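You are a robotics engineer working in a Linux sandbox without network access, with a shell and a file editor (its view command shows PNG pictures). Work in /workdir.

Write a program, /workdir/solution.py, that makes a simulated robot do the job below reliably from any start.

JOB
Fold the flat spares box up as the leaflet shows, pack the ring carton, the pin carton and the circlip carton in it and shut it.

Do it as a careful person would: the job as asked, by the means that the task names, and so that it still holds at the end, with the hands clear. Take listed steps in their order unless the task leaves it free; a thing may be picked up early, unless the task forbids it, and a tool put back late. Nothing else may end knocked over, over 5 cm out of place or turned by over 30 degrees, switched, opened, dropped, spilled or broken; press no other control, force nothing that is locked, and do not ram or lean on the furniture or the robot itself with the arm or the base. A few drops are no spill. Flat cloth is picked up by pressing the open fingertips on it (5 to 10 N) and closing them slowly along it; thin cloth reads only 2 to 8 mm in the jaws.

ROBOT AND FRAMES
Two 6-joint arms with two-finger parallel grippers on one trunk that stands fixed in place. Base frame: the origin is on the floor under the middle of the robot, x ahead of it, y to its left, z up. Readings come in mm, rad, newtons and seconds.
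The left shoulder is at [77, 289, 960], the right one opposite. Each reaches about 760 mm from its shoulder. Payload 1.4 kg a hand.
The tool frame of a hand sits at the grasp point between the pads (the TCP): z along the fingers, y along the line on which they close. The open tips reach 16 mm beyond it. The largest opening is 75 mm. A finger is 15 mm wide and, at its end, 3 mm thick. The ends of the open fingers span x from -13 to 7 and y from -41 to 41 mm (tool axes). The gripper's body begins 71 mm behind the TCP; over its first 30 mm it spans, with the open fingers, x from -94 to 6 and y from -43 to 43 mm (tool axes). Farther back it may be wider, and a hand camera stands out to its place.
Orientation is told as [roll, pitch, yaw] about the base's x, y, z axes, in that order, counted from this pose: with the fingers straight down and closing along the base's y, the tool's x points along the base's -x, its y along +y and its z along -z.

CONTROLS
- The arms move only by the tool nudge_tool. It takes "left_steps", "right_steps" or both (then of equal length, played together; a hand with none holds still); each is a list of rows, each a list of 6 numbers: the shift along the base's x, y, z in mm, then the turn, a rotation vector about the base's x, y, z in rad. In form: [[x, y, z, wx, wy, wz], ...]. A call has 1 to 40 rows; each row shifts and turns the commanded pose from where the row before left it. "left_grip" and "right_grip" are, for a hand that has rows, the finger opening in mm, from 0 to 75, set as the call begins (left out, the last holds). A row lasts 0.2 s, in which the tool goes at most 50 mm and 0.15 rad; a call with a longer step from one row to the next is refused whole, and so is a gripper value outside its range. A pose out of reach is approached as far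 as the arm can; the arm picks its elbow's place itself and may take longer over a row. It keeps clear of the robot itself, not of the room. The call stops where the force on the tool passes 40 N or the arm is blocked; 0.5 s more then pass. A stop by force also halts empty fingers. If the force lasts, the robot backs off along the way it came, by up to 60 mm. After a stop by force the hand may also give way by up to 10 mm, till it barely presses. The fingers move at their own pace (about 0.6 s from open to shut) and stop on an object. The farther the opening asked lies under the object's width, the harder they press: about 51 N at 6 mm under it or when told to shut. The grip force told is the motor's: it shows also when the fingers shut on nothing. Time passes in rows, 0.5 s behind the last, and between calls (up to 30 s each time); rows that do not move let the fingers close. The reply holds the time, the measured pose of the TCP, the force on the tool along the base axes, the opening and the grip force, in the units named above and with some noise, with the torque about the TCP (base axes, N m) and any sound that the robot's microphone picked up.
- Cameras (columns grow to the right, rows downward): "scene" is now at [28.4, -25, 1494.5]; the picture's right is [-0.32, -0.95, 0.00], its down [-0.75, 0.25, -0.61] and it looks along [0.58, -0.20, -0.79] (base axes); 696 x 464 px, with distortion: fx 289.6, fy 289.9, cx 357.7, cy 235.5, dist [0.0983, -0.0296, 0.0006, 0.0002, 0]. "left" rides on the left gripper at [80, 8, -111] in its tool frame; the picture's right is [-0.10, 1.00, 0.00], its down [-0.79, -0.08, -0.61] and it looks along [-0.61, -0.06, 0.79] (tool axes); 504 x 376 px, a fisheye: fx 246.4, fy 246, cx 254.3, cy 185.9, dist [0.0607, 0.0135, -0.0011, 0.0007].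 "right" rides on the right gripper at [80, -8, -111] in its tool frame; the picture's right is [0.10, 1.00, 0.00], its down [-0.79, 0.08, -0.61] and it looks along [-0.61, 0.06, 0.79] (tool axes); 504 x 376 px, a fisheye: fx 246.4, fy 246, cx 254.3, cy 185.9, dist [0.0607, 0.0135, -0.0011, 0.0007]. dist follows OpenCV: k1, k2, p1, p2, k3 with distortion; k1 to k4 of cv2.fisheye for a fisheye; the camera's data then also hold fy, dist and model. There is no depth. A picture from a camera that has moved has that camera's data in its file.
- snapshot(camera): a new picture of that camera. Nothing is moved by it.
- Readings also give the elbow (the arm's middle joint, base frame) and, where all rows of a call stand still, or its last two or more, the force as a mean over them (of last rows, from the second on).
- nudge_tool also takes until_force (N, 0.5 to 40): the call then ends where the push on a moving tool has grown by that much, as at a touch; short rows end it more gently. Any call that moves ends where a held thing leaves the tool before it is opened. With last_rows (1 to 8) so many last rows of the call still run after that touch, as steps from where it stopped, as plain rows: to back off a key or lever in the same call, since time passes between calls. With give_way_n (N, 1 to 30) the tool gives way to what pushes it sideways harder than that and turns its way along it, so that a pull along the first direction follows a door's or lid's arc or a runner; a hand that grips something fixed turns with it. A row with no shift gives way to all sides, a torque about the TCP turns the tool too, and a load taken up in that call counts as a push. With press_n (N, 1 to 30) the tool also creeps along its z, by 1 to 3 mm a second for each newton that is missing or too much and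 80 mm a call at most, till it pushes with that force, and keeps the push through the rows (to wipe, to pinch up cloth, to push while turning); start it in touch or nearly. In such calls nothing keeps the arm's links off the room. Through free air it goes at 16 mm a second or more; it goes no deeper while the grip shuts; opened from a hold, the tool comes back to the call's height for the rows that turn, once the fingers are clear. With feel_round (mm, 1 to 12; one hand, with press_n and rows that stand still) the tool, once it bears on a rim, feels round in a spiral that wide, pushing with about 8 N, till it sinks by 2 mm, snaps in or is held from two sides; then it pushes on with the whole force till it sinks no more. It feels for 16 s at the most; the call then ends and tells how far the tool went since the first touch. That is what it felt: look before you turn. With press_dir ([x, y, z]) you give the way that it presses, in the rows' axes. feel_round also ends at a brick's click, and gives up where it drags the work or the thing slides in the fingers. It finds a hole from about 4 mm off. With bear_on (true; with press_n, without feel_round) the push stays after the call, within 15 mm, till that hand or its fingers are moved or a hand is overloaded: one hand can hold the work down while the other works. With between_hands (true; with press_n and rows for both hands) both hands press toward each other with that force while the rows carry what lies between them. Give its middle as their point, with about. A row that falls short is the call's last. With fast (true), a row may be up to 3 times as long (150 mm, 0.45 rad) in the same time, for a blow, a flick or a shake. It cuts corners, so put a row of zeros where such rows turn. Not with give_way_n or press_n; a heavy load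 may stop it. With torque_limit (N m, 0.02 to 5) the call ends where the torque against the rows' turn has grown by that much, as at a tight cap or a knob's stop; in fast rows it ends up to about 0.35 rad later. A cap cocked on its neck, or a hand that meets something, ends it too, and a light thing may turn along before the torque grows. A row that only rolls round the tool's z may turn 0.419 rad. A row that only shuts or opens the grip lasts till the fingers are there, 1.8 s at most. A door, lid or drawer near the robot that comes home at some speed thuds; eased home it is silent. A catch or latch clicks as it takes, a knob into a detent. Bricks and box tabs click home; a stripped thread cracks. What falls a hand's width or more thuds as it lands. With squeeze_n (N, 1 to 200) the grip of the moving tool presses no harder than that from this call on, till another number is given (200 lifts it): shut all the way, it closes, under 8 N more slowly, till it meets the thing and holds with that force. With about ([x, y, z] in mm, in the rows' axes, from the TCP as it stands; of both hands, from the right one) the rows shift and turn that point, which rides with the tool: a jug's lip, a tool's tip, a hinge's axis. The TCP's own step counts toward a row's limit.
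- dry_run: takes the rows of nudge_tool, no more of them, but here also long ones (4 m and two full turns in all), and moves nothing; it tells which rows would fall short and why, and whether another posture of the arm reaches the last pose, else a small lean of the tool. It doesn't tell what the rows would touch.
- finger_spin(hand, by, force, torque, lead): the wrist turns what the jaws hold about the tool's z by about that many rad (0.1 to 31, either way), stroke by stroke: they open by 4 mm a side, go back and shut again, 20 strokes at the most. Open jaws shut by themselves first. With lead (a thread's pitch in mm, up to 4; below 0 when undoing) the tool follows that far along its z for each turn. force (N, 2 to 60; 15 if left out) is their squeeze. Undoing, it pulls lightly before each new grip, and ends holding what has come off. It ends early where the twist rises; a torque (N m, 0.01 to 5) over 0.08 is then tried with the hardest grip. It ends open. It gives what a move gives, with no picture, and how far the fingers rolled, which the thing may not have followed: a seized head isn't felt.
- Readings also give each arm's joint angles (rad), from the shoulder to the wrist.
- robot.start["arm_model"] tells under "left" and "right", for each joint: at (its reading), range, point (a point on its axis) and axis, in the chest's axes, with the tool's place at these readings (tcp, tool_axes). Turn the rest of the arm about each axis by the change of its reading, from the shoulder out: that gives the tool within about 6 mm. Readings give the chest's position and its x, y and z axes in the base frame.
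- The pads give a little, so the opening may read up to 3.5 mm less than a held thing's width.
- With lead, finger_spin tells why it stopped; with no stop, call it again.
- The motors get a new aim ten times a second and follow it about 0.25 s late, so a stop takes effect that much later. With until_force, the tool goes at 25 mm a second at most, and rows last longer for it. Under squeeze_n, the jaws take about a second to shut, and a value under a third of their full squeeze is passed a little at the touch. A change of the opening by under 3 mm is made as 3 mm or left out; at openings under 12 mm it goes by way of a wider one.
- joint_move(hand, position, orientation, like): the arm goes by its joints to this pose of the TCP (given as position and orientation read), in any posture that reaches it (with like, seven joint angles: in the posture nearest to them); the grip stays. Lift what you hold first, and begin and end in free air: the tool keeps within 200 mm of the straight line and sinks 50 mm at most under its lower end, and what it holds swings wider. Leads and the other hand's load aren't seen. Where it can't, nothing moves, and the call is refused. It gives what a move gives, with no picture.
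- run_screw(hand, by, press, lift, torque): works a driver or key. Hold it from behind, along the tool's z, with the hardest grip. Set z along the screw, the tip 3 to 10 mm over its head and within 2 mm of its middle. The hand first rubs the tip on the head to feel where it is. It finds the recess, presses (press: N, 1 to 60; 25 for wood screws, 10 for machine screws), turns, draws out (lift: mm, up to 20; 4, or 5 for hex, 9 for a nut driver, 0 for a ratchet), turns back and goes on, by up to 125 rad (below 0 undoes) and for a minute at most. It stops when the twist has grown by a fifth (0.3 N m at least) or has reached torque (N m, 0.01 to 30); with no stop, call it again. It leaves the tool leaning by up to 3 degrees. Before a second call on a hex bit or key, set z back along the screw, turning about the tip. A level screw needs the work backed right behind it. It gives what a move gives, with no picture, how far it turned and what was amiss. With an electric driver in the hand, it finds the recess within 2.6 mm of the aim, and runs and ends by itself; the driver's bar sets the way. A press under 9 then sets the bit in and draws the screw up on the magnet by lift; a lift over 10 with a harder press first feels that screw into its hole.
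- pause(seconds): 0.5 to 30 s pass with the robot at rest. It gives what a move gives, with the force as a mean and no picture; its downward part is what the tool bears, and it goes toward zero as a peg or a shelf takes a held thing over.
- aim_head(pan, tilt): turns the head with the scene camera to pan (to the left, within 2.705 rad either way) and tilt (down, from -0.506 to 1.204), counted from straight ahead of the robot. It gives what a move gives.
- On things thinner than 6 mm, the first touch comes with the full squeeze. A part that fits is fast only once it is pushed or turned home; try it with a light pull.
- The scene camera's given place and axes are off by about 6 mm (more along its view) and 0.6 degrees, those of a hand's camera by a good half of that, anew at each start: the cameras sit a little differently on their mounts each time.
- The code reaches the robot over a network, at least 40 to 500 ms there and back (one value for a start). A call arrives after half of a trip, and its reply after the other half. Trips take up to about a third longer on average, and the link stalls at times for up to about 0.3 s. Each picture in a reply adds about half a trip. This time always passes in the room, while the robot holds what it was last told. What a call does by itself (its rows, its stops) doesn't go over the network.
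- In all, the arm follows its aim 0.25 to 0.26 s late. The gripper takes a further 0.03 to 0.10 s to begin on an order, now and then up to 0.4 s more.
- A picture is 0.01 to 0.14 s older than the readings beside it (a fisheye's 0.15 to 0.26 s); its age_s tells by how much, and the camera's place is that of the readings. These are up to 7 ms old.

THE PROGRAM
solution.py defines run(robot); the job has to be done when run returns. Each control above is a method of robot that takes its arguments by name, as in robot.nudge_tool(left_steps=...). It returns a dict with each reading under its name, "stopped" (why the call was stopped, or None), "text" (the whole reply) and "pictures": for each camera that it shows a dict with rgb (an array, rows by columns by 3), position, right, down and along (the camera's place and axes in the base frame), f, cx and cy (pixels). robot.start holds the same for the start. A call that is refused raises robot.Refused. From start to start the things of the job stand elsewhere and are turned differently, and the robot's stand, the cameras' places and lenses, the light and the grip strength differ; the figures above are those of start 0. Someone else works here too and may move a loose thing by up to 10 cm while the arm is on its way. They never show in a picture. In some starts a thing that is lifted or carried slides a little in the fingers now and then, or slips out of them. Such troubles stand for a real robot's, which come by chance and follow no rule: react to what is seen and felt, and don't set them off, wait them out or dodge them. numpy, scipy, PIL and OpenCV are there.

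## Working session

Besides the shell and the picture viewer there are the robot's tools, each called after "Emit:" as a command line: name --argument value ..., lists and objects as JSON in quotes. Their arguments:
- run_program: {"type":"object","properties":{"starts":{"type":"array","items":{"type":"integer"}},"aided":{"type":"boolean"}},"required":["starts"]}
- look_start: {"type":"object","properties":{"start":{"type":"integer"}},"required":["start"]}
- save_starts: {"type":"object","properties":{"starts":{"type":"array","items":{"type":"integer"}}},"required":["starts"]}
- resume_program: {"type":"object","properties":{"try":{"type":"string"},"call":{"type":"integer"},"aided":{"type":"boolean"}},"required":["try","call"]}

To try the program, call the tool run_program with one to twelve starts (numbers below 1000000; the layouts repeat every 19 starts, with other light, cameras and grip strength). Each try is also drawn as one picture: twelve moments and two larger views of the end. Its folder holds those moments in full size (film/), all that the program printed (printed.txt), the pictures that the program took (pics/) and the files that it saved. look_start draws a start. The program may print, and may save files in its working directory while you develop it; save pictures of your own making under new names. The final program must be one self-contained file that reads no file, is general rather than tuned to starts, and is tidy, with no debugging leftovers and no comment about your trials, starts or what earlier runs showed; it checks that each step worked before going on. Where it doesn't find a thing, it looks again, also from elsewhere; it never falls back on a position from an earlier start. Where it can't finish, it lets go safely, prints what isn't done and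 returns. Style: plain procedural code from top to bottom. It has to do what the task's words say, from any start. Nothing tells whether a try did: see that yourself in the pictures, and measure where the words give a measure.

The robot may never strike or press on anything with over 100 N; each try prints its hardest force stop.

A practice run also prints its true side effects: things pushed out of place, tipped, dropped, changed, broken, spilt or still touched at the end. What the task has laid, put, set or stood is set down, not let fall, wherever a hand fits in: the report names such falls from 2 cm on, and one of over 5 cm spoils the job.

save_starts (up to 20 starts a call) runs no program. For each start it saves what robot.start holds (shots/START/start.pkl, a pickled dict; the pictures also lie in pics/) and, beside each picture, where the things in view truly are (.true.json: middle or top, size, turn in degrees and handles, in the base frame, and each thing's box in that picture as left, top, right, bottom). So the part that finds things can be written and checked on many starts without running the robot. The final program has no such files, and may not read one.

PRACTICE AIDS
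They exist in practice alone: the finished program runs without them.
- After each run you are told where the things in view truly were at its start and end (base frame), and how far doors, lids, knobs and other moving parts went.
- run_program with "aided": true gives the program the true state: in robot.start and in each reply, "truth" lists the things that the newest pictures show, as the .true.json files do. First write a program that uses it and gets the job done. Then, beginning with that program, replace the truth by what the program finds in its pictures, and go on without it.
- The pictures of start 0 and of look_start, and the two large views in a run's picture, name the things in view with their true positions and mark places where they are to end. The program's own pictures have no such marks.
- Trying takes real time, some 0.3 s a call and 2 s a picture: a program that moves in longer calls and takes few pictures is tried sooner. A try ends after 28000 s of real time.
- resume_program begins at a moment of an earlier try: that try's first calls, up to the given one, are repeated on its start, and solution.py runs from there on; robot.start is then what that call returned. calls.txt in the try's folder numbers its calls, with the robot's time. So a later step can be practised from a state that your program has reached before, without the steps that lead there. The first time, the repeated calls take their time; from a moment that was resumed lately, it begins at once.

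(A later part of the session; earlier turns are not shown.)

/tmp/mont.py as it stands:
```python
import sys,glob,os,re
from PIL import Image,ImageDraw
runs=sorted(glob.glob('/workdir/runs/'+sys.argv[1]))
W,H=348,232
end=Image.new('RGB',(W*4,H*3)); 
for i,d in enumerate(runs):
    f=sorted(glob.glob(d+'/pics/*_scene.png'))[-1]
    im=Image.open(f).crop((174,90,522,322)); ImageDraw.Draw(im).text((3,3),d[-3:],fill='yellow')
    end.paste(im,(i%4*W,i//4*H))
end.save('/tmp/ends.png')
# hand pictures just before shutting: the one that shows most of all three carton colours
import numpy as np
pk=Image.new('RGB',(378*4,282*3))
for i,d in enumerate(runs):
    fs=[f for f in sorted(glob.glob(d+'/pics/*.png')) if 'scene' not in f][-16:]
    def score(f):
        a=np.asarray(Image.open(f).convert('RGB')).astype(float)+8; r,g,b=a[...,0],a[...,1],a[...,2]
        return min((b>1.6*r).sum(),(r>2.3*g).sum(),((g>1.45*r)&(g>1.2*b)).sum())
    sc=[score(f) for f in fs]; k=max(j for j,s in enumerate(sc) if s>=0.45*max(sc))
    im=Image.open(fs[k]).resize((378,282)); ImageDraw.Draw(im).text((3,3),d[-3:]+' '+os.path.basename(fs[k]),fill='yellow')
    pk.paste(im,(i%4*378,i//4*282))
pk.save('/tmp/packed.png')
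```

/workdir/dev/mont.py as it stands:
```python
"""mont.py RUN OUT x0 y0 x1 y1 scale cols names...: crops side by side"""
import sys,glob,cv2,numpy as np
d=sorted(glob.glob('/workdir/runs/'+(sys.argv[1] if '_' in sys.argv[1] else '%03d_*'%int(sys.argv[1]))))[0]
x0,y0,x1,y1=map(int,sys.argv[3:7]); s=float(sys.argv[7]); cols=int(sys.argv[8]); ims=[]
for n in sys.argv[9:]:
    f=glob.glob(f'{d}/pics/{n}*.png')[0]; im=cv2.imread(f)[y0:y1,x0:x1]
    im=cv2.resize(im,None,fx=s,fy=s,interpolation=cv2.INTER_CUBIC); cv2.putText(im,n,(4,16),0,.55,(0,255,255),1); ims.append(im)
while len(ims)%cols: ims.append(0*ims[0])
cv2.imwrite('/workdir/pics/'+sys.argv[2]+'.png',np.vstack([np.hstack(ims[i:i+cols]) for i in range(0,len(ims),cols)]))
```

View /tmp/two.png

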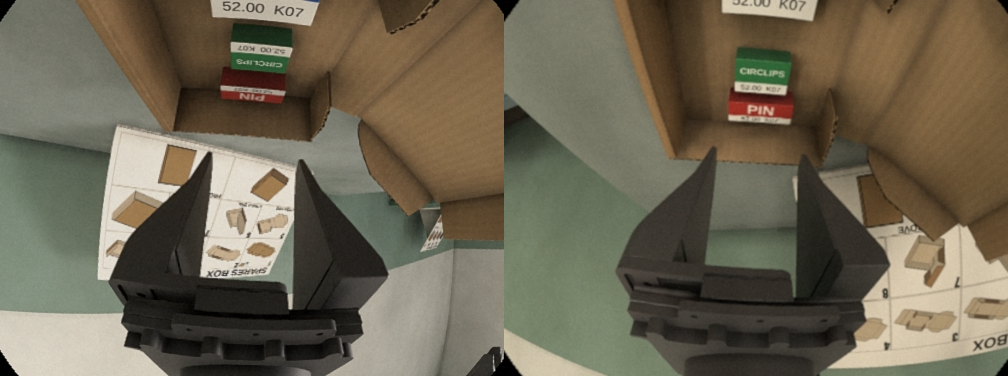

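Emit:
run_program --starts '[424,425,426,427,428,429,430,431,432,433,436,442]' --aided false

```text
start 424: the program ran to its end; ended at 1554 s after 663 calls; force stops 1, the hardest at 40 N; side effects: none; picture: runs/134_start424/film.png
truly, at the start (base frame, mm): flat spares box middle [428.0, 57.0, 741.0], turned -3.0 degrees; ring carton middle [625.0, -139.0, 749.0], turned -59.0 degrees; flat spares box inside top [428.0, 59.0, 743.0], turned -3.0 degrees; pin carton middle [462.0, -198.0, 750.0], turned 113.0 degrees; circlip carton middle [343.0, -167.0, 749.0], turned 13.0 degrees; flat spares box inner wall middle [421.0, -93.0, 741.0], turned to -0.0 degrees (shut 90.0, open 0.0); flat spares box wall top middle [422.0, -66.0, 741.0], turned to -0.0 degrees (shut 90.0, open 0.0); flat spares box left front ear middle [303.0, -34.0, 741.0], turned to -0.0 degrees (shut 90.0, open 0.0); flat spares box left side middle [308.0, 63.0, 741.0], turned to 0.0 degrees (shut 90.0, open 0.0); flat spares box front wall middle [423.0, -38.0, 741.0], turned to -0.0 degrees (shut 90.0, open 0.0); flat spares box left back ear middle [312.0, 158.0, 741.0], turned to 0.0 degrees (shut 90.0, open 0.0); flat spares box right front ear middle [544.0, -46.0, 741.0], turned to -0.0 degrees (shut 90.0, open 0.0); flat spares box back wall middle [433.0, 153.0, 741.0], turned to -0.0 degrees (shut 90.0, open 0.0); flat spares box left lid wing middle [327.0, 252.0, 741.0], turned to 0.0 degrees (shut 90.0, open 0.0); flat spares box lid middle [437.0, 243.0, 741.0], turned to -0.0 degrees (shut 90.0, open 0.0); flat spares box right side middle [549.0, 51.0, 741.0], turned to 0.0 degrees (shut 90.0, open 0.0)
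truly, at the end (base frame, mm): flat spares box inside top [426.0, 43.0, 743.0], turned 0.0 degrees; flat spares box left back ear middle [356.0, 109.0, 766.0], turned to 89.6 degrees (shut 90.0, open 0.0); flat spares box back wall middle [425.0, 113.0, 766.0], turned to 87.4 degrees (shut 90.0, open 0.0); flat spares box left lid wing middle [333.0, 45.0, 770.0], turned to 87.8 degrees (shut 90.0, open 0.0); flat spares box lid middle [426.0, 48.0, 788.0], turned to 93.7 degrees (shut 90.0, open 0.0); flat spares box left side middle [329.0, 40.0, 766.0], turned to 89.7 degrees (shut 90.0, open 0.0); flat spares box wall top middle [426.0, -28.0, 790.0], turned to 80.4 degrees (shut 90.0, open 0.0)
truly, parts that move: flat spares box inner wall turns from 90 (shut) to 0 (open) degrees: -0 at the start, -1.4 to 107.7 on the way, 98.7 at the end; flat spares box wall top turns from 90 (shut) to 0 (open) degrees: -0 at the start, -0 to 97.7 on the way, 80.4 at the end; flat spares box left front ear turns from 90 (shut) to 0 (open) degrees: -0 at the start, -0 to 141.2 on the way, 89.6 at the end; flat spares box left side turns from 90 (shut) to 0 (open) degrees: 0 at the start, 0 to 130.2 on the way, 89.7 at the end; flat spares box front wall turns from 90 (shut) to 0 (open) degrees: -0 at the start, -0 to 100.7 on the way, 89.5 at the end; flat spares box left back ear turns from 90 (shut) to 0 (open) degrees: 0 at the start, 0 to 152.9 on the way, 89.6 at the end; flat spares box right front ear turns from 90 (shut) to 0 (open) degrees: -0 at the start, -1.3 to 141 on the way, 89.6 at the end; flat spares box back wall turns from 90 (shut) to 0 (open) degrees: -0 at the start, -0.1 to 90.6 on the way, 87.4 at the end
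The box is folded, packed and shut.

start 425: the program ran to its end; ended at 1560 s after 709 calls; force stops 0; side effects: none; picture: runs/134_start425/film.png
truly, at the start (base frame, mm): flat spares box middle [509.0, 208.0, 741.0], turned 13.0 degrees; ring carton middle [574.0, -42.0, 749.0], turned 146.0 degrees; flat spares box inside top [509.0, 209.0, 743.0], turned 13.0 degrees; pin carton middle [499.0, -83.0, 750.0], turned 90.0 degrees; circlip carton middle [517.0, -164.0, 749.0], turned 143.0 degrees; flat spares box left side middle [392.0, 181.0, 741.0], turned to 0.0 degrees (shut 90.0, open 0.0); flat spares box left back ear middle [371.0, 274.0, 741.0], turned to 0.0 degrees (shut 90.0, open 0.0); flat spares box back wall middle [488.0, 301.0, 741.0], turned to -0.0 degrees (shut 90.0, open 0.0); flat spares box left lid wing middle [360.0, 368.0, 741.0], turned to 0.0 degrees (shut 90.0, open 0.0); flat spares box left front ear middle [414.0, 86.0, 741.0], turned to -0.0 degrees (shut 90.0, open 0.0); flat spares box lid middle [468.0, 389.0, 741.0], turned to 0.0 degrees (shut 90.0, open 0.0); flat spares box front wall middle [531.0, 114.0, 741.0], turned to -0.0 degrees (shut 90.0, open 0.0); flat spares box wall top middle [537.0, 88.0, 741.0], turned to -0.0 degrees (shut 90.0, open 0.0); flat spares box inner wall middle [543.0, 62.0, 741.0], turned to 0.0 degrees (shut 90.0, open 0.0); flat spares box right side middle [627.0, 235.0, 741.0], turned to 0.0 degrees (shut 90.0, open 0.0); flat spares box right back ear middle [605.0, 328.0, 741.0], turned to 0.0 degrees (shut 90.0, open 0.0)
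truly, at the end (base frame, mm): flat spares box middle [447.0, 53.0, 741.0], turned 0.0 degrees; flat spares box inside top [447.0, 54.0, 743.0], turned 0.0 degrees; flat spares box left back ear middle [377.0, 121.0, 766.0], turned to 89.4 degrees (shut 90.0, open 0.0); flat spares box back wall middle [447.0, 125.0, 766.0], turned to 87.4 degrees (shut 90.0, open 0.0); flat spares box left lid wing middle [354.0, 57.0, 771.0], turned to 88.7 degrees (shut 90.0, open 0.0); flat spares box left side middle [350.0, 53.0, 766.0], turned to 89.6 degrees (shut 90.0, open 0.0); flat spares box lid middle [447.0, 60.0, 789.0], turned to 93.3 degrees (shut 90.0, open 0.0)
truly, parts that move: flat spares box left side turns from 90 (shut) to 0 (open) degrees: 0 at the start, 0 to 135.5 on the way, 89.6 at the end; flat spares box left back ear turns from 90 (shut) to 0 (open) degrees: 0 at the start, -2.3 to 156.1 on the way, 89.4 at the end; flat spares box back wall turns from 90 (shut) to 0 (open) degrees: -0 at the start, -0.5 to 90.6 on the way, 87.4 at the end; flat spares box left lid wing turns from 90 (shut) to 0 (open) degrees: 0 at the start, -0.4 to 154.4 on the way, 88.7 at the end; flat spares box left front ear turns from 90 (shut) to 0 (open) degrees: -0 at the start, -2.3 to 130 on the way, 89.6 at the end; flat spares box lid turns from 90 (shut) to 0 (open) degrees: 0 at the start, -0.1 to 93.3 on the way, 93.3 at the end; flat spares box front wall turns from 90 (shut) to 0 (open) degrees: -0 at the start, -0 to 98.1 on the way, 89.4 at the end; flat spares box wall top turns from 90 (shut) to 0 (open) degrees: -0 at the start, -0 to 98.7 on the way, 89.2 at the end
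The box is folded, packed and shut.

start 426: the program ran to its end; ended at 1503 s after 719 calls; force stops 0; side effects: none; picture: runs/134_start426/film.png
truly, at the start (base frame, mm): flat spares box middle [317.0, 106.0, 741.0], turned -22.0 degrees; ring carton middle [224.0, -187.0, 749.0], turned -103.0 degrees; flat spares box inside top [318.0, 108.0, 743.0], turned -22.0 degrees; pin carton middle [206.0, -80.0, 750.0], turned -97.0 degrees; circlip carton middle [395.0, -174.0, 749.0], turned -171.0 degrees; flat spares box back wall middle [353.0, 195.0, 741.0], turned to -0.0 degrees (shut 90.0, open 0.0); flat spares box left side middle [205.0, 151.0, 741.0], turned to 0.0 degrees (shut 90.0, open 0.0); flat spares box front wall middle [282.0, 17.0, 741.0], turned to -0.0 degrees (shut 90.0, open 0.0); flat spares box left back ear middle [240.0, 239.0, 741.0], turned to 0.0 degrees (shut 90.0, open 0.0); flat spares box right side middle [430.0, 62.0, 741.0], turned to 0.0 degrees (shut 90.0, open 0.0); flat spares box wall top middle [272.0, -8.0, 741.0], turned to -0.0 degrees (shut 90.0, open 0.0); flat spares box right back ear middle [464.0, 151.0, 741.0], turned to 0.0 degrees (shut 90.0, open 0.0); flat spares box left front ear middle [170.0, 60.0, 741.0], turned to -0.0 degrees (shut 90.0, open 0.0); flat spares box lid middle [386.0, 280.0, 741.0], turned to -0.0 degrees (shut 90.0, open 0.0); flat spares box inner wall middle [262.0, -33.0, 741.0], turned to -0.0 degrees (shut 90.0, open 0.0); flat spares box right front ear middle [394.0, -28.0, 741.0], turned to -0.0 degrees (shut 90.0, open 0.0)
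truly, at the end (base frame, mm): flat spares box inside top [427.0, 23.0, 743.0], turned -14.0 degrees; flat spares box left back ear middle [376.0, 105.0, 766.0], turned to 89.4 degrees (shut 90.0, open 0.0); flat spares box back wall middle [445.0, 92.0, 766.0], turned to 87.5 degrees (shut 90.0, open 0.0); leaflet middle [637.0, 200.0, 873.0], turned -89.0 degrees; flat spares box left lid wing middle [338.0, 49.0, 768.0], turned to 87.8 degrees (shut 90.0, open 0.0); flat spares box left side middle [333.0, 45.0, 766.0], turned to 89.7 degrees (shut 90.0, open 0.0); flat spares box wall top middle [410.0, -45.0, 790.0], turned to 89.6 degrees (shut 90.0, open 0.0); flat spares box front wall middle [409.0, -48.0, 766.0], turned to 89.4 degrees (shut 90.0, open 0.0); flat spares box lid middle [429.0, 28.0, 786.0], turned to 95.3 degrees (shut 90.0, open 0.0)
truly, parts that move: flat spares box back wall turns from 90 (shut) to 0 (open) degrees: -0 at the start, -0.3 to 89.3 on the way, 87.5 at the end; flat spares box left side turns from 90 (shut) to 0 (open) degrees: 0 at the start, 0 to 132.8 on the way, 89.7 at the end; flat spares box front wall turns from 90 (shut) to 0 (open) degrees: -0 at the start, -0 to 100.3 on the way, 89.4 at the end; flat spares box left back ear turns from 90 (shut) to 0 (open) degrees: 0 at the start, 0 to 132 on the way, 89.4 at the end; flat spares box right side turns from 90 (shut) to 0 (open) degrees: 0 at the start, 0 to 134.4 on the way, 89.2 at the end; flat spares box wall top turns from 90 (shut) to 0 (open) degrees: -0 at the start, -0 to 98.3 on the way, 89.6 at the end; flat spares box right back ear turns from 90 (shut) to 0 (open) degrees: 0 at the start, -0.5 to 156.9 on the way, 89.2 at the end; flat spares box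 left front ear turns from 90 (shut) to 0 (open) degrees: -0 at the start, -0 to 137.4 on the way, 89.6 at the end
The box is folded, packed and shut.

start 427: the program ran to its end; ended at 1662 s after 748 calls; force stops 0; side effects: none; picture: runs/134_start427/film.png
truly, at the start (base frame, mm): flat spares box middle [494.0, 115.0, 741.0], turned 0.0 degrees; ring carton middle [457.0, -171.0, 749.0], turned -111.0 degrees; flat spares box inside top [494.0, 117.0, 743.0], turned 0.0 degrees; pin carton middle [669.0, -77.0, 750.0], turned 165.0 degrees; circlip carton middle [362.0, -132.0, 749.0], turned -41.0 degrees; flat spares box left front ear middle [374.0, 17.0, 741.0], turned to -0.0 degrees (shut 90.0, open 0.0); flat spares box left side middle [374.0, 115.0, 741.0], turned to 0.0 degrees (shut 90.0, open 0.0); flat spares box inner wall middle [495.0, -35.0, 741.0], turned to 0.0 degrees (shut 90.0, open 0.0); flat spares box wall top middle [495.0, -8.0, 741.0], turned to -0.0 degrees (shut 90.0, open 0.0); flat spares box left back ear middle [373.0, 210.0, 741.0], turned to 0.0 degrees (shut 90.0, open 0.0); flat spares box front wall middle [495.0, 19.0, 741.0], turned to -0.0 degrees (shut 90.0, open 0.0); flat spares box left lid wing middle [383.0, 304.0, 741.0], turned to 0.0 degrees (shut 90.0, open 0.0); flat spares box back wall middle [494.0, 211.0, 741.0], turned to -0.0 degrees (shut 90.0, open 0.0); flat spares box right front ear middle [615.0, 19.0, 741.0], turned to -0.0 degrees (shut 90.0, open 0.0); flat spares box lid middle [493.0, 302.0, 741.0], turned to 0.0 degrees (shut 90.0, open 0.0); flat spares box right side middle [615.0, 116.0, 741.0], turned to 0.0 degrees (shut 90.0, open 0.0)
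truly, at the end (base frame, mm): flat spares box middle [433.0, 40.0, 741.0], turned 1.0 degrees; flat spares box inside top [433.0, 41.0, 743.0], turned 1.0 degrees; flat spares box left back ear middle [363.0, 107.0, 766.0], turned to 89.5 degrees (shut 90.0, open 0.0); flat spares box back wall middle [432.0, 112.0, 766.0], turned to 87.4 degrees (shut 90.0, open 0.0); flat spares box left lid wing middle [340.0, 43.0, 770.0], turned to 87.8 degrees (shut 90.0, open 0.0); flat spares box lid middle [433.0, 47.0, 788.0], turned to 93.8 degrees (shut 90.0, open 0.0); flat spares box left side middle [336.0, 38.0, 766.0], turned to 89.7 degrees (shut 90.0, open 0.0)
truly, parts that move: flat spares box left front ear turns from 90 (shut) to 0 (open) degrees: -0 at the start, -0.4 to 131.9 on the way, 89.6 at the end; flat spares box left side turns from 90 (shut) to 0 (open) degrees: 0 at the start, 0 to 134.3 on the way, 89.7 at the end; flat spares box inner wall turns from 90 (shut) to 0 (open) degrees: 0 at the start, -1.4 to 110.1 on the way, 96 at the end; flat spares box wall top turns from 90 (shut) to 0 (open) degrees: -0 at the start, -0 to 99 on the way, 83.1 at the end; flat spares box left back ear turns from 90 (shut) to 0 (open) degrees: 0 at the start, -0.4 to 155.2 on the way, 89.5 at the end; flat spares box front wall turns from 90 (shut) to 0 (open) degrees: -0 at the start, -0.1 to 99.6 on the way, 89.4 at the end; flat spares box left lid wing turns from 90 (shut) to 0 (open) degrees: 0 at the start, 0 to 151.7 on the way, 87.8 at the end; flat spares box back wall turns from 90 (shut) to 0 (open) degrees: -0 at the start, -0.7 to 90.6 on the way, 87.4 at the end
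The box is folded, packed and shut.

start 428: the program ran to its end; ended at 1421 s after 678 calls; force stops 0; side effects: none; picture: runs/134_start428/film.png
truly, at the start (base frame, mm): flat spares box middle [331.0, 113.0, 741.0], turned 15.0 degrees; ring carton middle [319.0, -183.0, 749.0], turned 128.0 degrees; flat spares box inside top [331.0, 114.0, 743.0], turned 15.0 degrees; pin carton middle [199.0, -94.0, 750.0], turned -164.0 degrees; circlip carton middle [416.0, -123.0, 749.0], turned 89.0 degrees; flat spares box front wall middle [355.0, 20.0, 741.0], turned to -0.0 degrees (shut 90.0, open 0.0); flat spares box wall top middle [362.0, -7.0, 741.0], turned to -0.0 degrees (shut 90.0, open 0.0); flat spares box left side middle [214.0, 82.0, 741.0], turned to 0.0 degrees (shut 90.0, open 0.0); flat spares box inner wall middle [369.0, -33.0, 741.0], turned to -0.0 degrees (shut 90.0, open 0.0); flat spares box left front ear middle [239.0, -12.0, 741.0], turned to -0.0 degrees (shut 90.0, open 0.0); flat spares box back wall middle [307.0, 205.0, 741.0], turned to -0.0 degrees (shut 90.0, open 0.0); flat spares box right side middle [448.0, 143.0, 741.0], turned to 0.0 degrees (shut 90.0, open 0.0); flat spares box right front ear middle [472.0, 49.0, 741.0], turned to -0.0 degrees (shut 90.0, open 0.0); flat spares box left back ear middle [191.0, 175.0, 741.0], turned to 0.0 degrees (shut 90.0, open 0.0); flat spares box right back ear middle [424.0, 235.0, 741.0], turned to 0.0 degrees (shut 90.0, open 0.0); flat spares box lid middle [284.0, 293.0, 741.0], turned to -0.0 degrees (shut 90.0, open 0.0)
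truly, at the end (base frame, mm): flat spares box middle [411.0, 55.0, 741.0], turned 0.0 degrees; flat spares box inside top [411.0, 57.0, 743.0], turned 0.0 degrees; flat spares box left back ear middle [341.0, 123.0, 766.0], turned to 89.6 degrees (shut 90.0, open 0.0); flat spares box back wall middle [411.0, 128.0, 766.0], turned to 87.5 degrees (shut 90.0, open 0.0); flat spares box lid middle [411.0, 62.0, 786.0], turned to 95.3 degrees (shut 90.0, open 0.0); flat spares box left lid wing middle [318.0, 60.0, 768.0], turned to 88.1 degrees (shut 90.0, open 0.0); leaflet middle [614.0, 177.0, 873.0], turned -91.0 degrees; flat spares box left side middle [314.0, 55.0, 766.0], turned to 89.7 degrees (shut 90.0, open 0.0)
truly, parts that move: flat spares box front wall turns from 90 (shut) to 0 (open) degrees: -0 at the start, -0 to 100 on the way, 89.5 at the end; flat spares box wall top turns from 90 (shut) to 0 (open) degrees: -0 at the start, -0 to 96.7 on the way, 79.7 at the end; flat spares box left side turns from 90 (shut) to 0 (open) degrees: 0 at the start, 0 to 134.3 on the way, 89.7 at the end; flat spares box inner wall turns from 90 (shut) to 0 (open) degrees: -0 at the start, -1.4 to 107.8 on the way, 99.3 at the end; flat spares box left front ear turns from 90 (shut) to 0 (open) degrees: -0 at the start, -0.4 to 131.4 on the way, 89.6 at the end; flat spares box back wall turns from 90 (shut) to 0 (open) degrees: -0 at the start, -0.3 to 90.6 on the way, 87.5 at the end; flat spares box right side turns from 90 (shut) to 0 (open) degrees: 0 at the start, 0 to 129.9 on the way, 88.7 at the end; flat spares box right front ear turns from 90 (shut) to 0 (open) degrees: -0 at the start, -0 to 131.6 on the way, 89.6 at the end
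The box is folded, packed and shut.

start 429: the program ran to its end; ended at 1331 s after 622 calls; force stops 0; side effects: none; picture: runs/134_start429/film.png
truly, at the start (base frame, mm): flat spares box middle [378.0, 106.0, 741.0], turned 20.0 degrees; ring carton middle [284.0, -132.0, 749.0], turned 124.0 degrees; flat spares box inside top [377.0, 107.0, 743.0], turned 20.0 degrees; pin carton middle [454.0, -94.0, 750.0], turned -67.0 degrees; circlip carton middle [444.0, -179.0, 749.0], turned 69.0 degrees; flat spares box left side middle [264.0, 65.0, 741.0], turned to 0.0 degrees (shut 90.0, open 0.0); flat spares box front wall middle [410.0, 15.0, 741.0], turned to -0.0 degrees (shut 90.0, open 0.0); flat spares box back wall middle [346.0, 196.0, 741.0], turned to -0.0 degrees (shut 90.0, open 0.0); flat spares box left front ear middle [297.0, -27.0, 741.0], turned to -0.0 degrees (shut 90.0, open 0.0); flat spares box left back ear middle [232.0, 155.0, 741.0], turned to 0.0 degrees (shut 90.0, open 0.0); flat spares box wall top middle [419.0, -10.0, 741.0], turned to -0.0 degrees (shut 90.0, open 0.0); flat spares box inner wall middle [428.0, -36.0, 741.0], turned to -0.0 degrees (shut 90.0, open 0.0); flat spares box right side middle [491.0, 146.0, 741.0], turned to 0.0 degrees (shut 90.0, open 0.0); flat spares box lid middle [315.0, 281.0, 741.0], turned to -0.0 degrees (shut 90.0, open 0.0); flat spares box left lid wing middle [210.0, 247.0, 741.0], turned to 0.0 degrees (shut 90.0, open 0.0); flat spares box right front ear middle [524.0, 54.0, 741.0], turned to -0.0 degrees (shut 90.0, open 0.0)
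truly, at the end (base frame, mm): flat spares box middle [427.0, 39.0, 741.0], turned 0.0 degrees; flat spares box inside top [427.0, 41.0, 743.0], turned 0.0 degrees; flat spares box left back ear middle [357.0, 107.0, 766.0], turned to 89.4 degrees (shut 90.0, open 0.0); flat spares box back wall middle [427.0, 112.0, 766.0], turned to 87.4 degrees (shut 90.0, open 0.0); flat spares box left lid wing middle [334.0, 44.0, 770.0], turned to 88.1 degrees (shut 90.0, open 0.0); flat spares box lid middle [427.0, 46.0, 788.0], turned to 93.9 degrees (shut 90.0, open 0.0); flat spares box left side middle [330.0, 39.0, 766.0], turned to 89.7 degrees (shut 90.0, open 0.0); leaflet middle [667.0, 214.0, 873.0], turned -90.0 degrees
truly, parts that move: flat spares box left side turns from 90 (shut) to 0 (open) degrees: 0 at the start, 0 to 134.5 on the way, 89.7 at the end; flat spares box front wall turns from 90 (shut) to 0 (open) degrees: -0 at the start, -0 to 95.7 on the way, 89.4 at the end; flat spares box back wall turns from 90 (shut) to 0 (open) degrees: -0 at the start, -0.2 to 90.6 on the way, 87.4 at the end; flat spares box left front ear turns from 90 (shut) to 0 (open) degrees: -0 at the start, -0.7 to 129.3 on the way, 89.6 at the end; flat spares box left back ear turns from 90 (shut) to 0 (open) degrees: 0 at the start, -0.7 to 152.7 on the way, 89.4 at the end; flat spares box wall top turns from 90 (shut) to 0 (open) degrees: -0 at the start, -0 to 98 on the way, 83.5 at the end; flat spares box inner wall turns from 90 (shut) to 0 (open) degrees: -0 at the start, -1.4 to 110 on the way, 95.6 at the end; flat spares box right side turns from 90 (shut) to 0 (open) degrees: 0 at the start, 0 to 134.4 on the way, 89.7 at the end
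The box is folded, packed and shut.

start 430: the program ran to its end; ended at 1564 s after 657 calls; force stops 0; side effects: none; picture: runs/134_start430/film.png
truly, at the start (base frame, mm): flat spares box middle [449.0, 51.0, 741.0], turned -15.0 degrees; ring carton middle [368.0, -212.0, 749.0], turned -168.0 degrees; flat spares box inside top [449.0, 53.0, 743.0], turned -15.0 degrees; pin carton middle [533.0, -212.0, 750.0], turned 163.0 degrees; circlip carton middle [604.0, -146.0, 749.0], turned 81.0 degrees; flat spares box left side middle [333.0, 83.0, 741.0], turned to 0.0 degrees (shut 90.0, open 0.0); flat spares box left back ear middle [358.0, 175.0, 741.0], turned to 0.0 degrees (shut 90.0, open 0.0); flat spares box inner wall middle [409.0, -93.0, 741.0], turned to 0.0 degrees (shut 90.0, open 0.0); flat spares box left front ear middle [307.0, -11.0, 741.0], turned to -0.0 degrees (shut 90.0, open 0.0); flat spares box wall top middle [416.0, -67.0, 741.0], turned to -0.0 degrees (shut 90.0, open 0.0); flat spares box left lid wing middle [393.0, 263.0, 741.0], turned to 0.0 degrees (shut 90.0, open 0.0); flat spares box back wall middle [474.0, 144.0, 741.0], turned to -0.0 degrees (shut 90.0, open 0.0); flat spares box front wall middle [423.0, -41.0, 741.0], turned to -0.0 degrees (shut 90.0, open 0.0); flat spares box lid middle [498.0, 231.0, 741.0], turned to 0.0 degrees (shut 90.0, open 0.0); flat spares box right front ear middle [539.0, -75.0, 741.0], turned to -0.0 degrees (shut 90.0, open 0.0); flat spares box right side middle [565.0, 19.0, 741.0], turned to 0.0 degrees (shut 90.0, open 0.0)
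truly, at the end (base frame, mm): flat spares box inside top [428.0, 32.0, 743.0], turned 1.0 degrees; flat spares box left back ear middle [357.0, 97.0, 766.0], turned to 89.5 degrees (shut 90.0, open 0.0); flat spares box back wall middle [427.0, 103.0, 766.0], turned to 87.4 degrees (shut 90.0, open 0.0); flat spares box lid middle [428.0, 37.0, 788.0], turned to 93.7 degrees (shut 90.0, open 0.0); flat spares box left lid wing middle [336.0, 32.0, 770.0], turned to 88.4 degrees (shut 90.0, open 0.0); flat spares box left side middle [332.0, 28.0, 766.0], turned to 89.7 degrees (shut 90.0, open 0.0); flat spares box wall top middle [430.0, -39.0, 790.0], turned to 80.6 degrees (shut 90.0, open 0.0)
truly, parts that move: flat spares box left side turns from 90 (shut) to 0 (open) degrees: 0 at the start, 0 to 135 on the way, 89.7 at the end; flat spares box left back ear turns from 90 (shut) to 0 (open) degrees: 0 at the start, -1.4 to 154.4 on the way, 89.5 at the end; flat spares box inner wall turns from 90 (shut) to 0 (open) degrees: 0 at the start, -1.3 to 109.5 on the way, 98.5 at the end; flat spares box left front ear turns from 90 (shut) to 0 (open) degrees: -0 at the start, -1.4 to 143 on the way, 89.6 at the end; flat spares box wall top turns from 90 (shut) to 0 (open) degrees: -0 at the start, -0 to 99 on the way, 80.6 at the end; flat spares box left lid wing turns from 90 (shut) to 0 (open) degrees: 0 at the start, 0 to 152.8 on the way, 88.4 at the end; flat spares box back wall turns from 90 (shut) to 0 (open) degrees: -0 at the start, -0.2 to 90.6 on the way, 87.4 at the end; flat spares box front wall turns from 90 (shut) to 0 (open) degrees: -0 at the start, -0 to 103.6 on the way, 89.5 at the end
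The box is folded, packed and shut.

start 431: the program ran to its end; ended at 1585 s after 679 calls; force stops 0; side effects: none; picture: runs/134_start431/film.png
truly, at the start (base frame, mm): flat spares box middle [459.0, 157.0, 741.0], turned 20.0 degrees; ring carton middle [509.0, -105.0, 749.0], turned 111.0 degrees; flat spares box inside top [458.0, 159.0, 743.0], turned 20.0 degrees; pin carton middle [408.0, -192.0, 750.0], turned -41.0 degrees; circlip carton middle [630.0, -114.0, 749.0], turned -91.0 degrees; flat spares box left back ear middle [313.0, 207.0, 741.0], turned to 0.0 degrees (shut 90.0, open 0.0); flat spares box left side middle [345.0, 117.0, 741.0], turned to 0.0 degrees (shut 90.0, open 0.0); flat spares box left lid wing middle [292.0, 299.0, 741.0], turned to 0.0 degrees (shut 90.0, open 0.0); flat spares box left front ear middle [378.0, 25.0, 741.0], turned to -0.0 degrees (shut 90.0, open 0.0); flat spares box back wall middle [427.0, 247.0, 741.0], turned to -0.0 degrees (shut 90.0, open 0.0); flat spares box lid middle [396.0, 333.0, 741.0], turned to -0.0 degrees (shut 90.0, open 0.0); flat spares box front wall middle [491.0, 67.0, 741.0], turned to -0.0 degrees (shut 90.0, open 0.0); flat spares box wall top middle [500.0, 41.0, 741.0], turned to -0.0 degrees (shut 90.0, open 0.0); flat spares box inner wall middle [509.0, 16.0, 741.0], turned to -0.0 degrees (shut 90.0, open 0.0); flat spares box lid flap middle [368.0, 414.0, 741.0], turned to 0.0 degrees (shut 90.0, open 0.0); flat spares box right back ear middle [540.0, 287.0, 741.0], turned to 0.0 degrees (shut 90.0, open 0.0)
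truly, at the end (base frame, mm): flat spares box middle [421.0, 36.0, 741.0], turned 26.0 degrees; flat spares box inside top [420.0, 38.0, 743.0], turned 26.0 degrees; flat spares box back wall middle [389.0, 102.0, 766.0], turned to 87.4 degrees (shut 90.0, open 0.0); flat spares box lid middle [418.0, 42.0, 788.0], turned to 93.5 degrees (shut 90.0, open 0.0); flat spares box left front ear middle [390.0, -55.0, 766.0], turned to 89.6 degrees (shut 90.0, open 0.0)
truly, parts that move: flat spares box left back ear turns from 90 (shut) to 0 (open) degrees: 0 at the start, -3.7 to 152.6 on the way, 89.4 at the end; flat spares box left side turns from 90 (shut) to 0 (open) degrees: 0 at the start, 0 to 136.3 on the way, 89.6 at the end; flat spares box left lid wing turns from 90 (shut) to 0 (open) degrees: 0 at the start, 0 to 154.7 on the way, 88.4 at the end; flat spares box left front ear turns from 90 (shut) to 0 (open) degrees: -0 at the start, -3.7 to 140.6 on the way, 89.6 at the end; flat spares box back wall turns from 90 (shut) to 0 (open) degrees: -0 at the start, -0.4 to 90.6 on the way, 87.4 at the end; flat spares box lid turns from 90 (shut) to 0 (open) degrees: -0 at the start, -0 to 93.5 on the way, 93.5 at the end; flat spares box front wall turns from 90 (shut) to 0 (open) degrees: -0 at the start, -0 to 97.1 on the way, 89.4 at the end; flat spares box wall top turns from 90 (shut) to 0 (open) degrees: -0 at the start, -0 to 98.7 on the way, 89.6 at the end
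The box is folded, packed and shut.

start 432: the program ran to its end; ended at 1425 s after 690 calls; force stops 0; side effects: none; picture: runs/134_start432/film.png
truly, at the start (base frame, mm): flat spares box middle [301.0, 43.0, 741.0], turned 7.0 degrees; ring carton middle [238.0, -277.0, 749.0], turned -94.0 degrees; flat spares box inside top [301.0, 45.0, 743.0], turned 7.0 degrees; pin carton middle [200.0, -173.0, 750.0], turned 138.0 degrees; circlip carton middle [333.0, -280.0, 749.0], turned -172.0 degrees; flat spares box back wall middle [290.0, 138.0, 741.0], turned to -0.0 degrees (shut 90.0, open 0.0); flat spares box left side middle [181.0, 29.0, 741.0], turned to 0.0 degrees (shut 90.0, open 0.0); flat spares box front wall middle [312.0, -52.0, 741.0], turned to -0.0 degrees (shut 90.0, open 0.0); flat spares box left back ear middle [170.0, 124.0, 741.0], turned to 0.0 degrees (shut 90.0, open 0.0); flat spares box wall top middle [315.0, -79.0, 741.0], turned to -0.0 degrees (shut 90.0, open 0.0); flat spares box left front ear middle [192.0, -68.0, 741.0], turned to -0.0 degrees (shut 90.0, open 0.0); flat spares box right side middle [421.0, 57.0, 741.0], turned to 0.0 degrees (shut 90.0, open 0.0); flat spares box inner wall middle [318.0, -106.0, 741.0], turned to -0.0 degrees (shut 90.0, open 0.0); flat spares box right back ear middle [410.0, 151.0, 741.0], turned to 0.0 degrees (shut 90.0, open 0.0); flat spares box right front ear middle [432.0, -40.0, 741.0], turned to -0.0 degrees (shut 90.0, open 0.0); flat spares box lid middle [280.0, 228.0, 741.0], turned to -0.0 degrees (shut 90.0, open 0.0)
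truly, at the end (base frame, mm): flat spares box inside top [400.0, 50.0, 743.0], turned 1.0 degrees; flat spares box left back ear middle [329.0, 115.0, 766.0], turned to 90.4 degrees (shut 90.0, open 0.0); flat spares box back wall middle [399.0, 121.0, 766.0], turned to 88.2 degrees (shut 90.0, open 0.0); flat spares box lid middle [400.0, 55.0, 786.0], turned to 94.6 degrees (shut 90.0, open 0.0); flat spares box left lid wing middle [307.0, 51.0, 768.0], turned to 87.8 degrees (shut 90.0, open 0.0); flat spares box left side middle [303.0, 47.0, 766.0], turned to 89.7 degrees (shut 90.0, open 0.0); leaflet middle [611.0, 130.0, 873.0], turned -87.0 degrees
truly, parts that move: flat spares box back wall turns from 90 (shut) to 0 (open) degrees: -0 at the start, -0.7 to 90.6 on the way, 88.2 at the end; flat spares box left side turns from 90 (shut) to 0 (open) degrees: 0 at the start, 0 to 134.8 on the way, 89.7 at the end; flat spares box front wall turns from 90 (shut) to 0 (open) degrees: -0 at the start, -0 to 96.8 on the way, 89.4 at the end; flat spares box left back ear turns from 90 (shut) to 0 (open) degrees: 0 at the start, -1.3 to 153.7 on the way, 90.4 at the end; flat spares box wall top turns from 90 (shut) to 0 (open) degrees: -0 at the start, -0 to 98.5 on the way, 89.5 at the end; flat spares box left front ear turns from 90 (shut) to 0 (open) degrees: -0 at the start, -1.1 to 133.6 on the way, 89.6 at the end; flat spares box right side turns from 90 (shut) to 0 (open) degrees: 0 at the start, 0 to 134.1 on the way, 89.2 at the end; flat spares box inner wall turns from 90 (shut) to 0 (open) degrees: -0 at the start, -0 to 108.6 on the way, 89.7 at the end
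The box is folded, packed and shut.

start 433: the program ran to its end; ended at 1516 s after 648 calls; force stops 0; side effects: none; picture: runs/134_start433/film.png
truly, at the start (base frame, mm): flat spares box middle [355.0, 105.0, 741.0], turned 15.0 degrees; ring carton middle [355.0, -171.0, 749.0], turned -72.0 degrees; flat spares box inside top [355.0, 107.0, 743.0], turned 15.0 degrees; pin carton middle [435.0, -197.0, 750.0], turned 33.0 degrees; circlip carton middle [459.0, -111.0, 749.0], turned -172.0 degrees; flat spares box back wall middle [331.0, 198.0, 741.0], turned to -0.0 degrees (shut 90.0, open 0.0); flat spares box left side middle [239.0, 74.0, 741.0], turned to 0.0 degrees (shut 90.0, open 0.0); flat spares box inner wall middle [394.0, -40.0, 741.0], turned to -0.0 degrees (shut 90.0, open 0.0); flat spares box left back ear middle [214.0, 166.0, 741.0], turned to 0.0 degrees (shut 90.0, open 0.0); flat spares box front wall middle [380.0, 13.0, 741.0], turned to -0.0 degrees (shut 90.0, open 0.0); flat spares box wall top middle [387.0, -14.0, 741.0], turned to -0.0 degrees (shut 90.0, open 0.0); flat spares box left front ear middle [264.0, -20.0, 741.0], turned to -0.0 degrees (shut 90.0, open 0.0); flat spares box right side middle [472.0, 136.0, 741.0], turned to 0.0 degrees (shut 90.0, open 0.0); flat spares box lid middle [307.0, 285.0, 741.0], turned to -0.0 degrees (shut 90.0, open 0.0); flat spares box right back ear middle [447.0, 228.0, 741.0], turned to 0.0 degrees (shut 90.0, open 0.0); flat spares box left lid wing middle [200.0, 260.0, 741.0], turned to 0.0 degrees (shut 90.0, open 0.0)
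truly, at the end (base frame, mm): flat spares box middle [409.0, 36.0, 741.0], turned 1.0 degrees; flat spares box inside top [409.0, 38.0, 743.0], turned 1.0 degrees; flat spares box left back ear middle [338.0, 104.0, 766.0], turned to 89.7 degrees (shut 90.0, open 0.0); leaflet middle [630.0, 273.0, 873.0], turned -90.0 degrees; flat spares box back wall middle [408.0, 109.0, 766.0], turned to 87.5 degrees (shut 90.0, open 0.0); flat spares box lid middle [409.0, 43.0, 787.0], turned to 94.5 degrees (shut 90.0, open 0.0); flat spares box left lid wing middle [316.0, 40.0, 769.0], turned to 87.9 degrees (shut 90.0, open 0.0); flat spares box left side middle [312.0, 35.0, 766.0], turned to 89.7 degrees (shut 90.0, open 0.0); flat spares box wall top middle [410.0, -32.0, 790.0], turned to 80.4 degrees (shut 90.0, open 0.0)
truly, parts that move: flat spares box back wall turns from 90 (shut) to 0 (open) degrees: -0 at the start, -0.1 to 90.6 on the way, 87.5 at the end; flat spares box left side turns from 90 (shut) to 0 (open) degrees: 0 at the start, 0 to 132.8 on the way, 89.7 at the end; flat spares box inner wall turns from 90 (shut) to 0 (open) degrees: -0 at the start, -0.9 to 110 on the way, 98.6 at the end; flat spares box left back ear turns from 90 (shut) to 0 (open) degrees: 0 at the start, 0 to 154.3 on the way, 89.7 at the end; flat spares box front wall turns from 90 (shut) to 0 (open) degrees: -0 at the start, -0 to 99.2 on the way, 89.5 at the end; flat spares box wall top turns from 90 (shut) to 0 (open) degrees: -0 at the start, -0 to 96.9 on the way, 80.4 at the end; flat spares box left front ear turns from 90 (shut) to 0 (open) degrees: -0 at the start, -0 to 132.6 on the way, 89.6 at the end; flat spares box right side turns from 90 (shut) to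 0 (open) degrees: 0 at the start, 0 to 134.3 on the way, 88.8 at the end
The box is folded, packed and shut.

start 436: the program ran to its end; ended at 1521 s after 674 calls; force stops 1, the hardest at 40 N; side effects: none; picture: runs/134_start436/film.png
truly, at the start (base frame, mm): flat spares box middle [338.0, 138.0, 741.0], turned 24.0 degrees; ring carton middle [473.0, -67.0, 749.0], turned -132.0 degrees; flat spares box inside top [338.0, 140.0, 743.0], turned 24.0 degrees; pin carton middle [530.0, -124.0, 750.0], turned 74.0 degrees; circlip carton middle [567.0, -29.0, 749.0], turned 55.0 degrees; flat spares box back wall middle [300.0, 226.0, 741.0], turned to -0.0 degrees (shut 90.0, open 0.0); flat spares box left side middle [228.0, 90.0, 741.0], turned to 0.0 degrees (shut 90.0, open 0.0); flat spares box left back ear middle [190.0, 177.0, 741.0], turned to 0.0 degrees (shut 90.0, open 0.0); flat spares box front wall middle [377.0, 51.0, 741.0], turned to -0.0 degrees (shut 90.0, open 0.0); flat spares box lid middle [264.0, 309.0, 741.0], turned to -0.0 degrees (shut 90.0, open 0.0); flat spares box right side middle [449.0, 187.0, 741.0], turned to 0.0 degrees (shut 90.0, open 0.0); flat spares box right back ear middle [410.0, 274.0, 741.0], turned to 0.0 degrees (shut 90.0, open 0.0); flat spares box left front ear middle [267.0, 1.0, 741.0], turned to -0.0 degrees (shut 90.0, open 0.0); flat spares box wall top middle [388.0, 26.0, 741.0], turned to -0.0 degrees (shut 90.0, open 0.0); flat spares box left lid wing middle [162.0, 267.0, 741.0], turned to 0.0 degrees (shut 90.0, open 0.0); flat spares box inner wall middle [399.0, 1.0, 741.0], turned to -0.0 degrees (shut 90.0, open 0.0)
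truly, at the end (base frame, mm): flat spares box inside top [430.0, 45.0, 743.0], turned 2.0 degrees; leaflet middle [532.0, 430.0, 873.0], turned -46.0 degrees; flat spares box left back ear middle [359.0, 109.0, 766.0], turned to 91.4 degrees (shut 90.0, open 0.0); flat spares box back wall middle [428.0, 116.0, 766.0], turned to 88.9 degrees (shut 90.0, open 0.0); flat spares box left lid wing middle [338.0, 45.0, 768.0], turned to 88.6 degrees (shut 90.0, open 0.0); flat spares box lid middle [430.0, 50.0, 787.0], turned to 93.6 degrees (shut 90.0, open 0.0); flat spares box left side middle [334.0, 41.0, 766.0], turned to 89.6 degrees (shut 90.0, open 0.0)
truly, parts that move: flat spares box back wall turns from 90 (shut) to 0 (open) degrees: -0 at the start, -0.5 to 90.6 on the way, 88.9 at the end; flat spares box left side turns from 90 (shut) to 0 (open) degrees: 0 at the start, 0 to 135 on the way, 89.6 at the end; flat spares box left back ear turns from 90 (shut) to 0 (open) degrees: 0 at the start, -1.4 to 156.8 on the way, 91.4 at the end; flat spares box front wall turns from 90 (shut) to 0 (open) degrees: -0 at the start, -0 to 99.6 on the way, 89.4 at the end; flat spares box lid turns from 90 (shut) to 0 (open) degrees: -0 at the start, -0 to 93.6 on the way, 93.6 at the end; flat spares box right side turns from 90 (shut) to 0 (open) degrees: 0 at the start, 0 to 134.5 on the way, 88.9 at the end; flat spares box right back ear turns from 90 (shut) to 0 (open) degrees: 0 at the start, -0.6 to 153.3 on the way, 90.1 at the end; flat spares box left front ear turns from 90 (shut) to 0 (open) degrees: -0 at the start, -1.4 to 128.7 on the way, 89.6 at the end
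The box is folded, packed and shut.

start 442: the program ran to its end; ended at 1658 s after 795 calls; force stops 0; side effects: none; picture: runs/134_start442/film.png
truly, at the start (base frame, mm): flat spares box middle [367.0, 73.0, 741.0], turned 40.0 degrees; ring carton middle [548.0, -103.0, 749.0], turned 148.0 degrees; flat spares box inside top [366.0, 74.0, 743.0], turned 40.0 degrees; pin carton middle [608.0, 44.0, 750.0], turned 177.0 degrees; circlip carton middle [419.0, -175.0, 749.0], turned 180.0 degrees; flat spares box left back ear middle [214.0, 68.0, 741.0], turned to 0.0 degrees (shut 90.0, open 0.0); flat spares box back wall middle [306.0, 146.0, 741.0], turned to -0.0 degrees (shut 90.0, open 0.0); flat spares box left side middle [275.0, -5.0, 741.0], turned to 0.0 degrees (shut 90.0, open 0.0); flat spares box left front ear middle [338.0, -79.0, 741.0], turned to -0.0 degrees (shut 90.0, open 0.0); flat spares box left lid wing middle [161.0, 147.0, 741.0], turned to 0.0 degrees (shut 90.0, open 0.0); flat spares box lid middle [247.0, 215.0, 741.0], turned to 0.0 degrees (shut 90.0, open 0.0); flat spares box front wall middle [429.0, 0.0, 741.0], turned to -0.0 degrees (shut 90.0, open 0.0); flat spares box right back ear middle [398.0, 223.0, 741.0], turned to 0.0 degrees (shut 90.0, open 0.0); flat spares box wall top middle [447.0, -21.0, 741.0], turned to -0.0 degrees (shut 90.0, open 0.0); flat spares box inner wall middle [464.0, -42.0, 741.0], turned to 0.0 degrees (shut 90.0, open 0.0); flat spares box lid flap middle [192.0, 281.0, 741.0], turned to 0.0 degrees (shut 90.0, open 0.0)
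truly, at the end (base frame, mm): flat spares box inside top [465.0, 34.0, 743.0], turned 25.0 degrees; leaflet middle [443.0, 396.0, 873.0], turned -34.0 degrees; flat spares box back wall middle [435.0, 98.0, 766.0], turned to 87.5 degrees (shut 90.0, open 0.0); flat spares box left front ear middle [434.0, -58.0, 766.0], turned to 89.6 degrees (shut 90.0, open 0.0)
truly, parts that move: flat spares box left back ear turns from 90 (shut) to 0 (open) degrees: 0 at the start, -0.7 to 152.7 on the way, 89.5 at the end; flat spares box back wall turns from 90 (shut) to 0 (open) degrees: -0 at the start, -1.2 to 90.5 on the way, 87.5 at the end; flat spares box left side turns from 90 (shut) to 0 (open) degrees: 0 at the start, 0 to 134.5 on the way, 89.6 at the end; flat spares box left front ear turns from 90 (shut) to 0 (open) degrees: -0 at the start, -0.7 to 130 on the way, 89.6 at the end; flat spares box left lid wing turns from 90 (shut) to 0 (open) degrees: 0 at the start, -0.3 to 156.4 on the way, 88.8 at the end; flat spares box lid turns from 90 (shut) to 0 (open) degrees: 0 at the start, -9.5 to 94.8 on the way, 94.8 at the end; flat spares box front wall turns from 90 (shut) to 0 (open) degrees: -0 at the start, -0 to 97 on the way, 89.4 at the end; flat spares box right back ear turns from 90 (shut) to 0 (open) degrees: 0 at the start, -1.7 to 142.5 on the way, 89.5 at the end
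The box is folded, packed and shut.
```

```bash
cd /workdir && cmp solution.py /tmp/final_c.py && cmp solution.py runs/134_start442/solution.py && python3 - <<'EOF'
s=open('/tmp/mont.py').read()
s=s.replace("sc=[score(f) for f in fs]; k=max(j for j,s in enumerate(sc) if s>=0.45*max(sc))","sc=[score(f) for f in fs]; k=max(j for j,s in enumerate(sc) if s>=0.2*max(sc))")
open('/tmp/mont.py','w').write(s)
EOF
python3 /tmp/mont.py '134_*'; for d in runs/133_* runs/134_*; do echo -n "$(basename $d) "; cat $d/printed.txt | tr '\n' '|' | cut -c1-120; echo; done | awk '{$1=""};1' | sort | uniq -c; head -3 runs/134_start424/calls.txt; cat runs/134_start424/pics/$(ls runs/134_start424/pics | grep json | tail -1) | head -c 600
```

```text
     24 
     24  The box is folded, packed and shut.|
1 3.1 s nudge_tool
2 4.5 s aim_head
3 4.8 s snapshot
{"position": [198.1, -358.8, 1122.5], "right": [0.1581, 0.9817, -0.1064], "down": [0.5517, 0.0016, 0.8341], "along": [0.8189, -0.1906, -0.5413], "f": 246.4, "cx": 254.3, "cy": 185.9, "fy": 246.0, "dist": [0.0607, 0.0135, -0.0011, 0.0007], "model": "fisheye", "age_s": 0.212}
```

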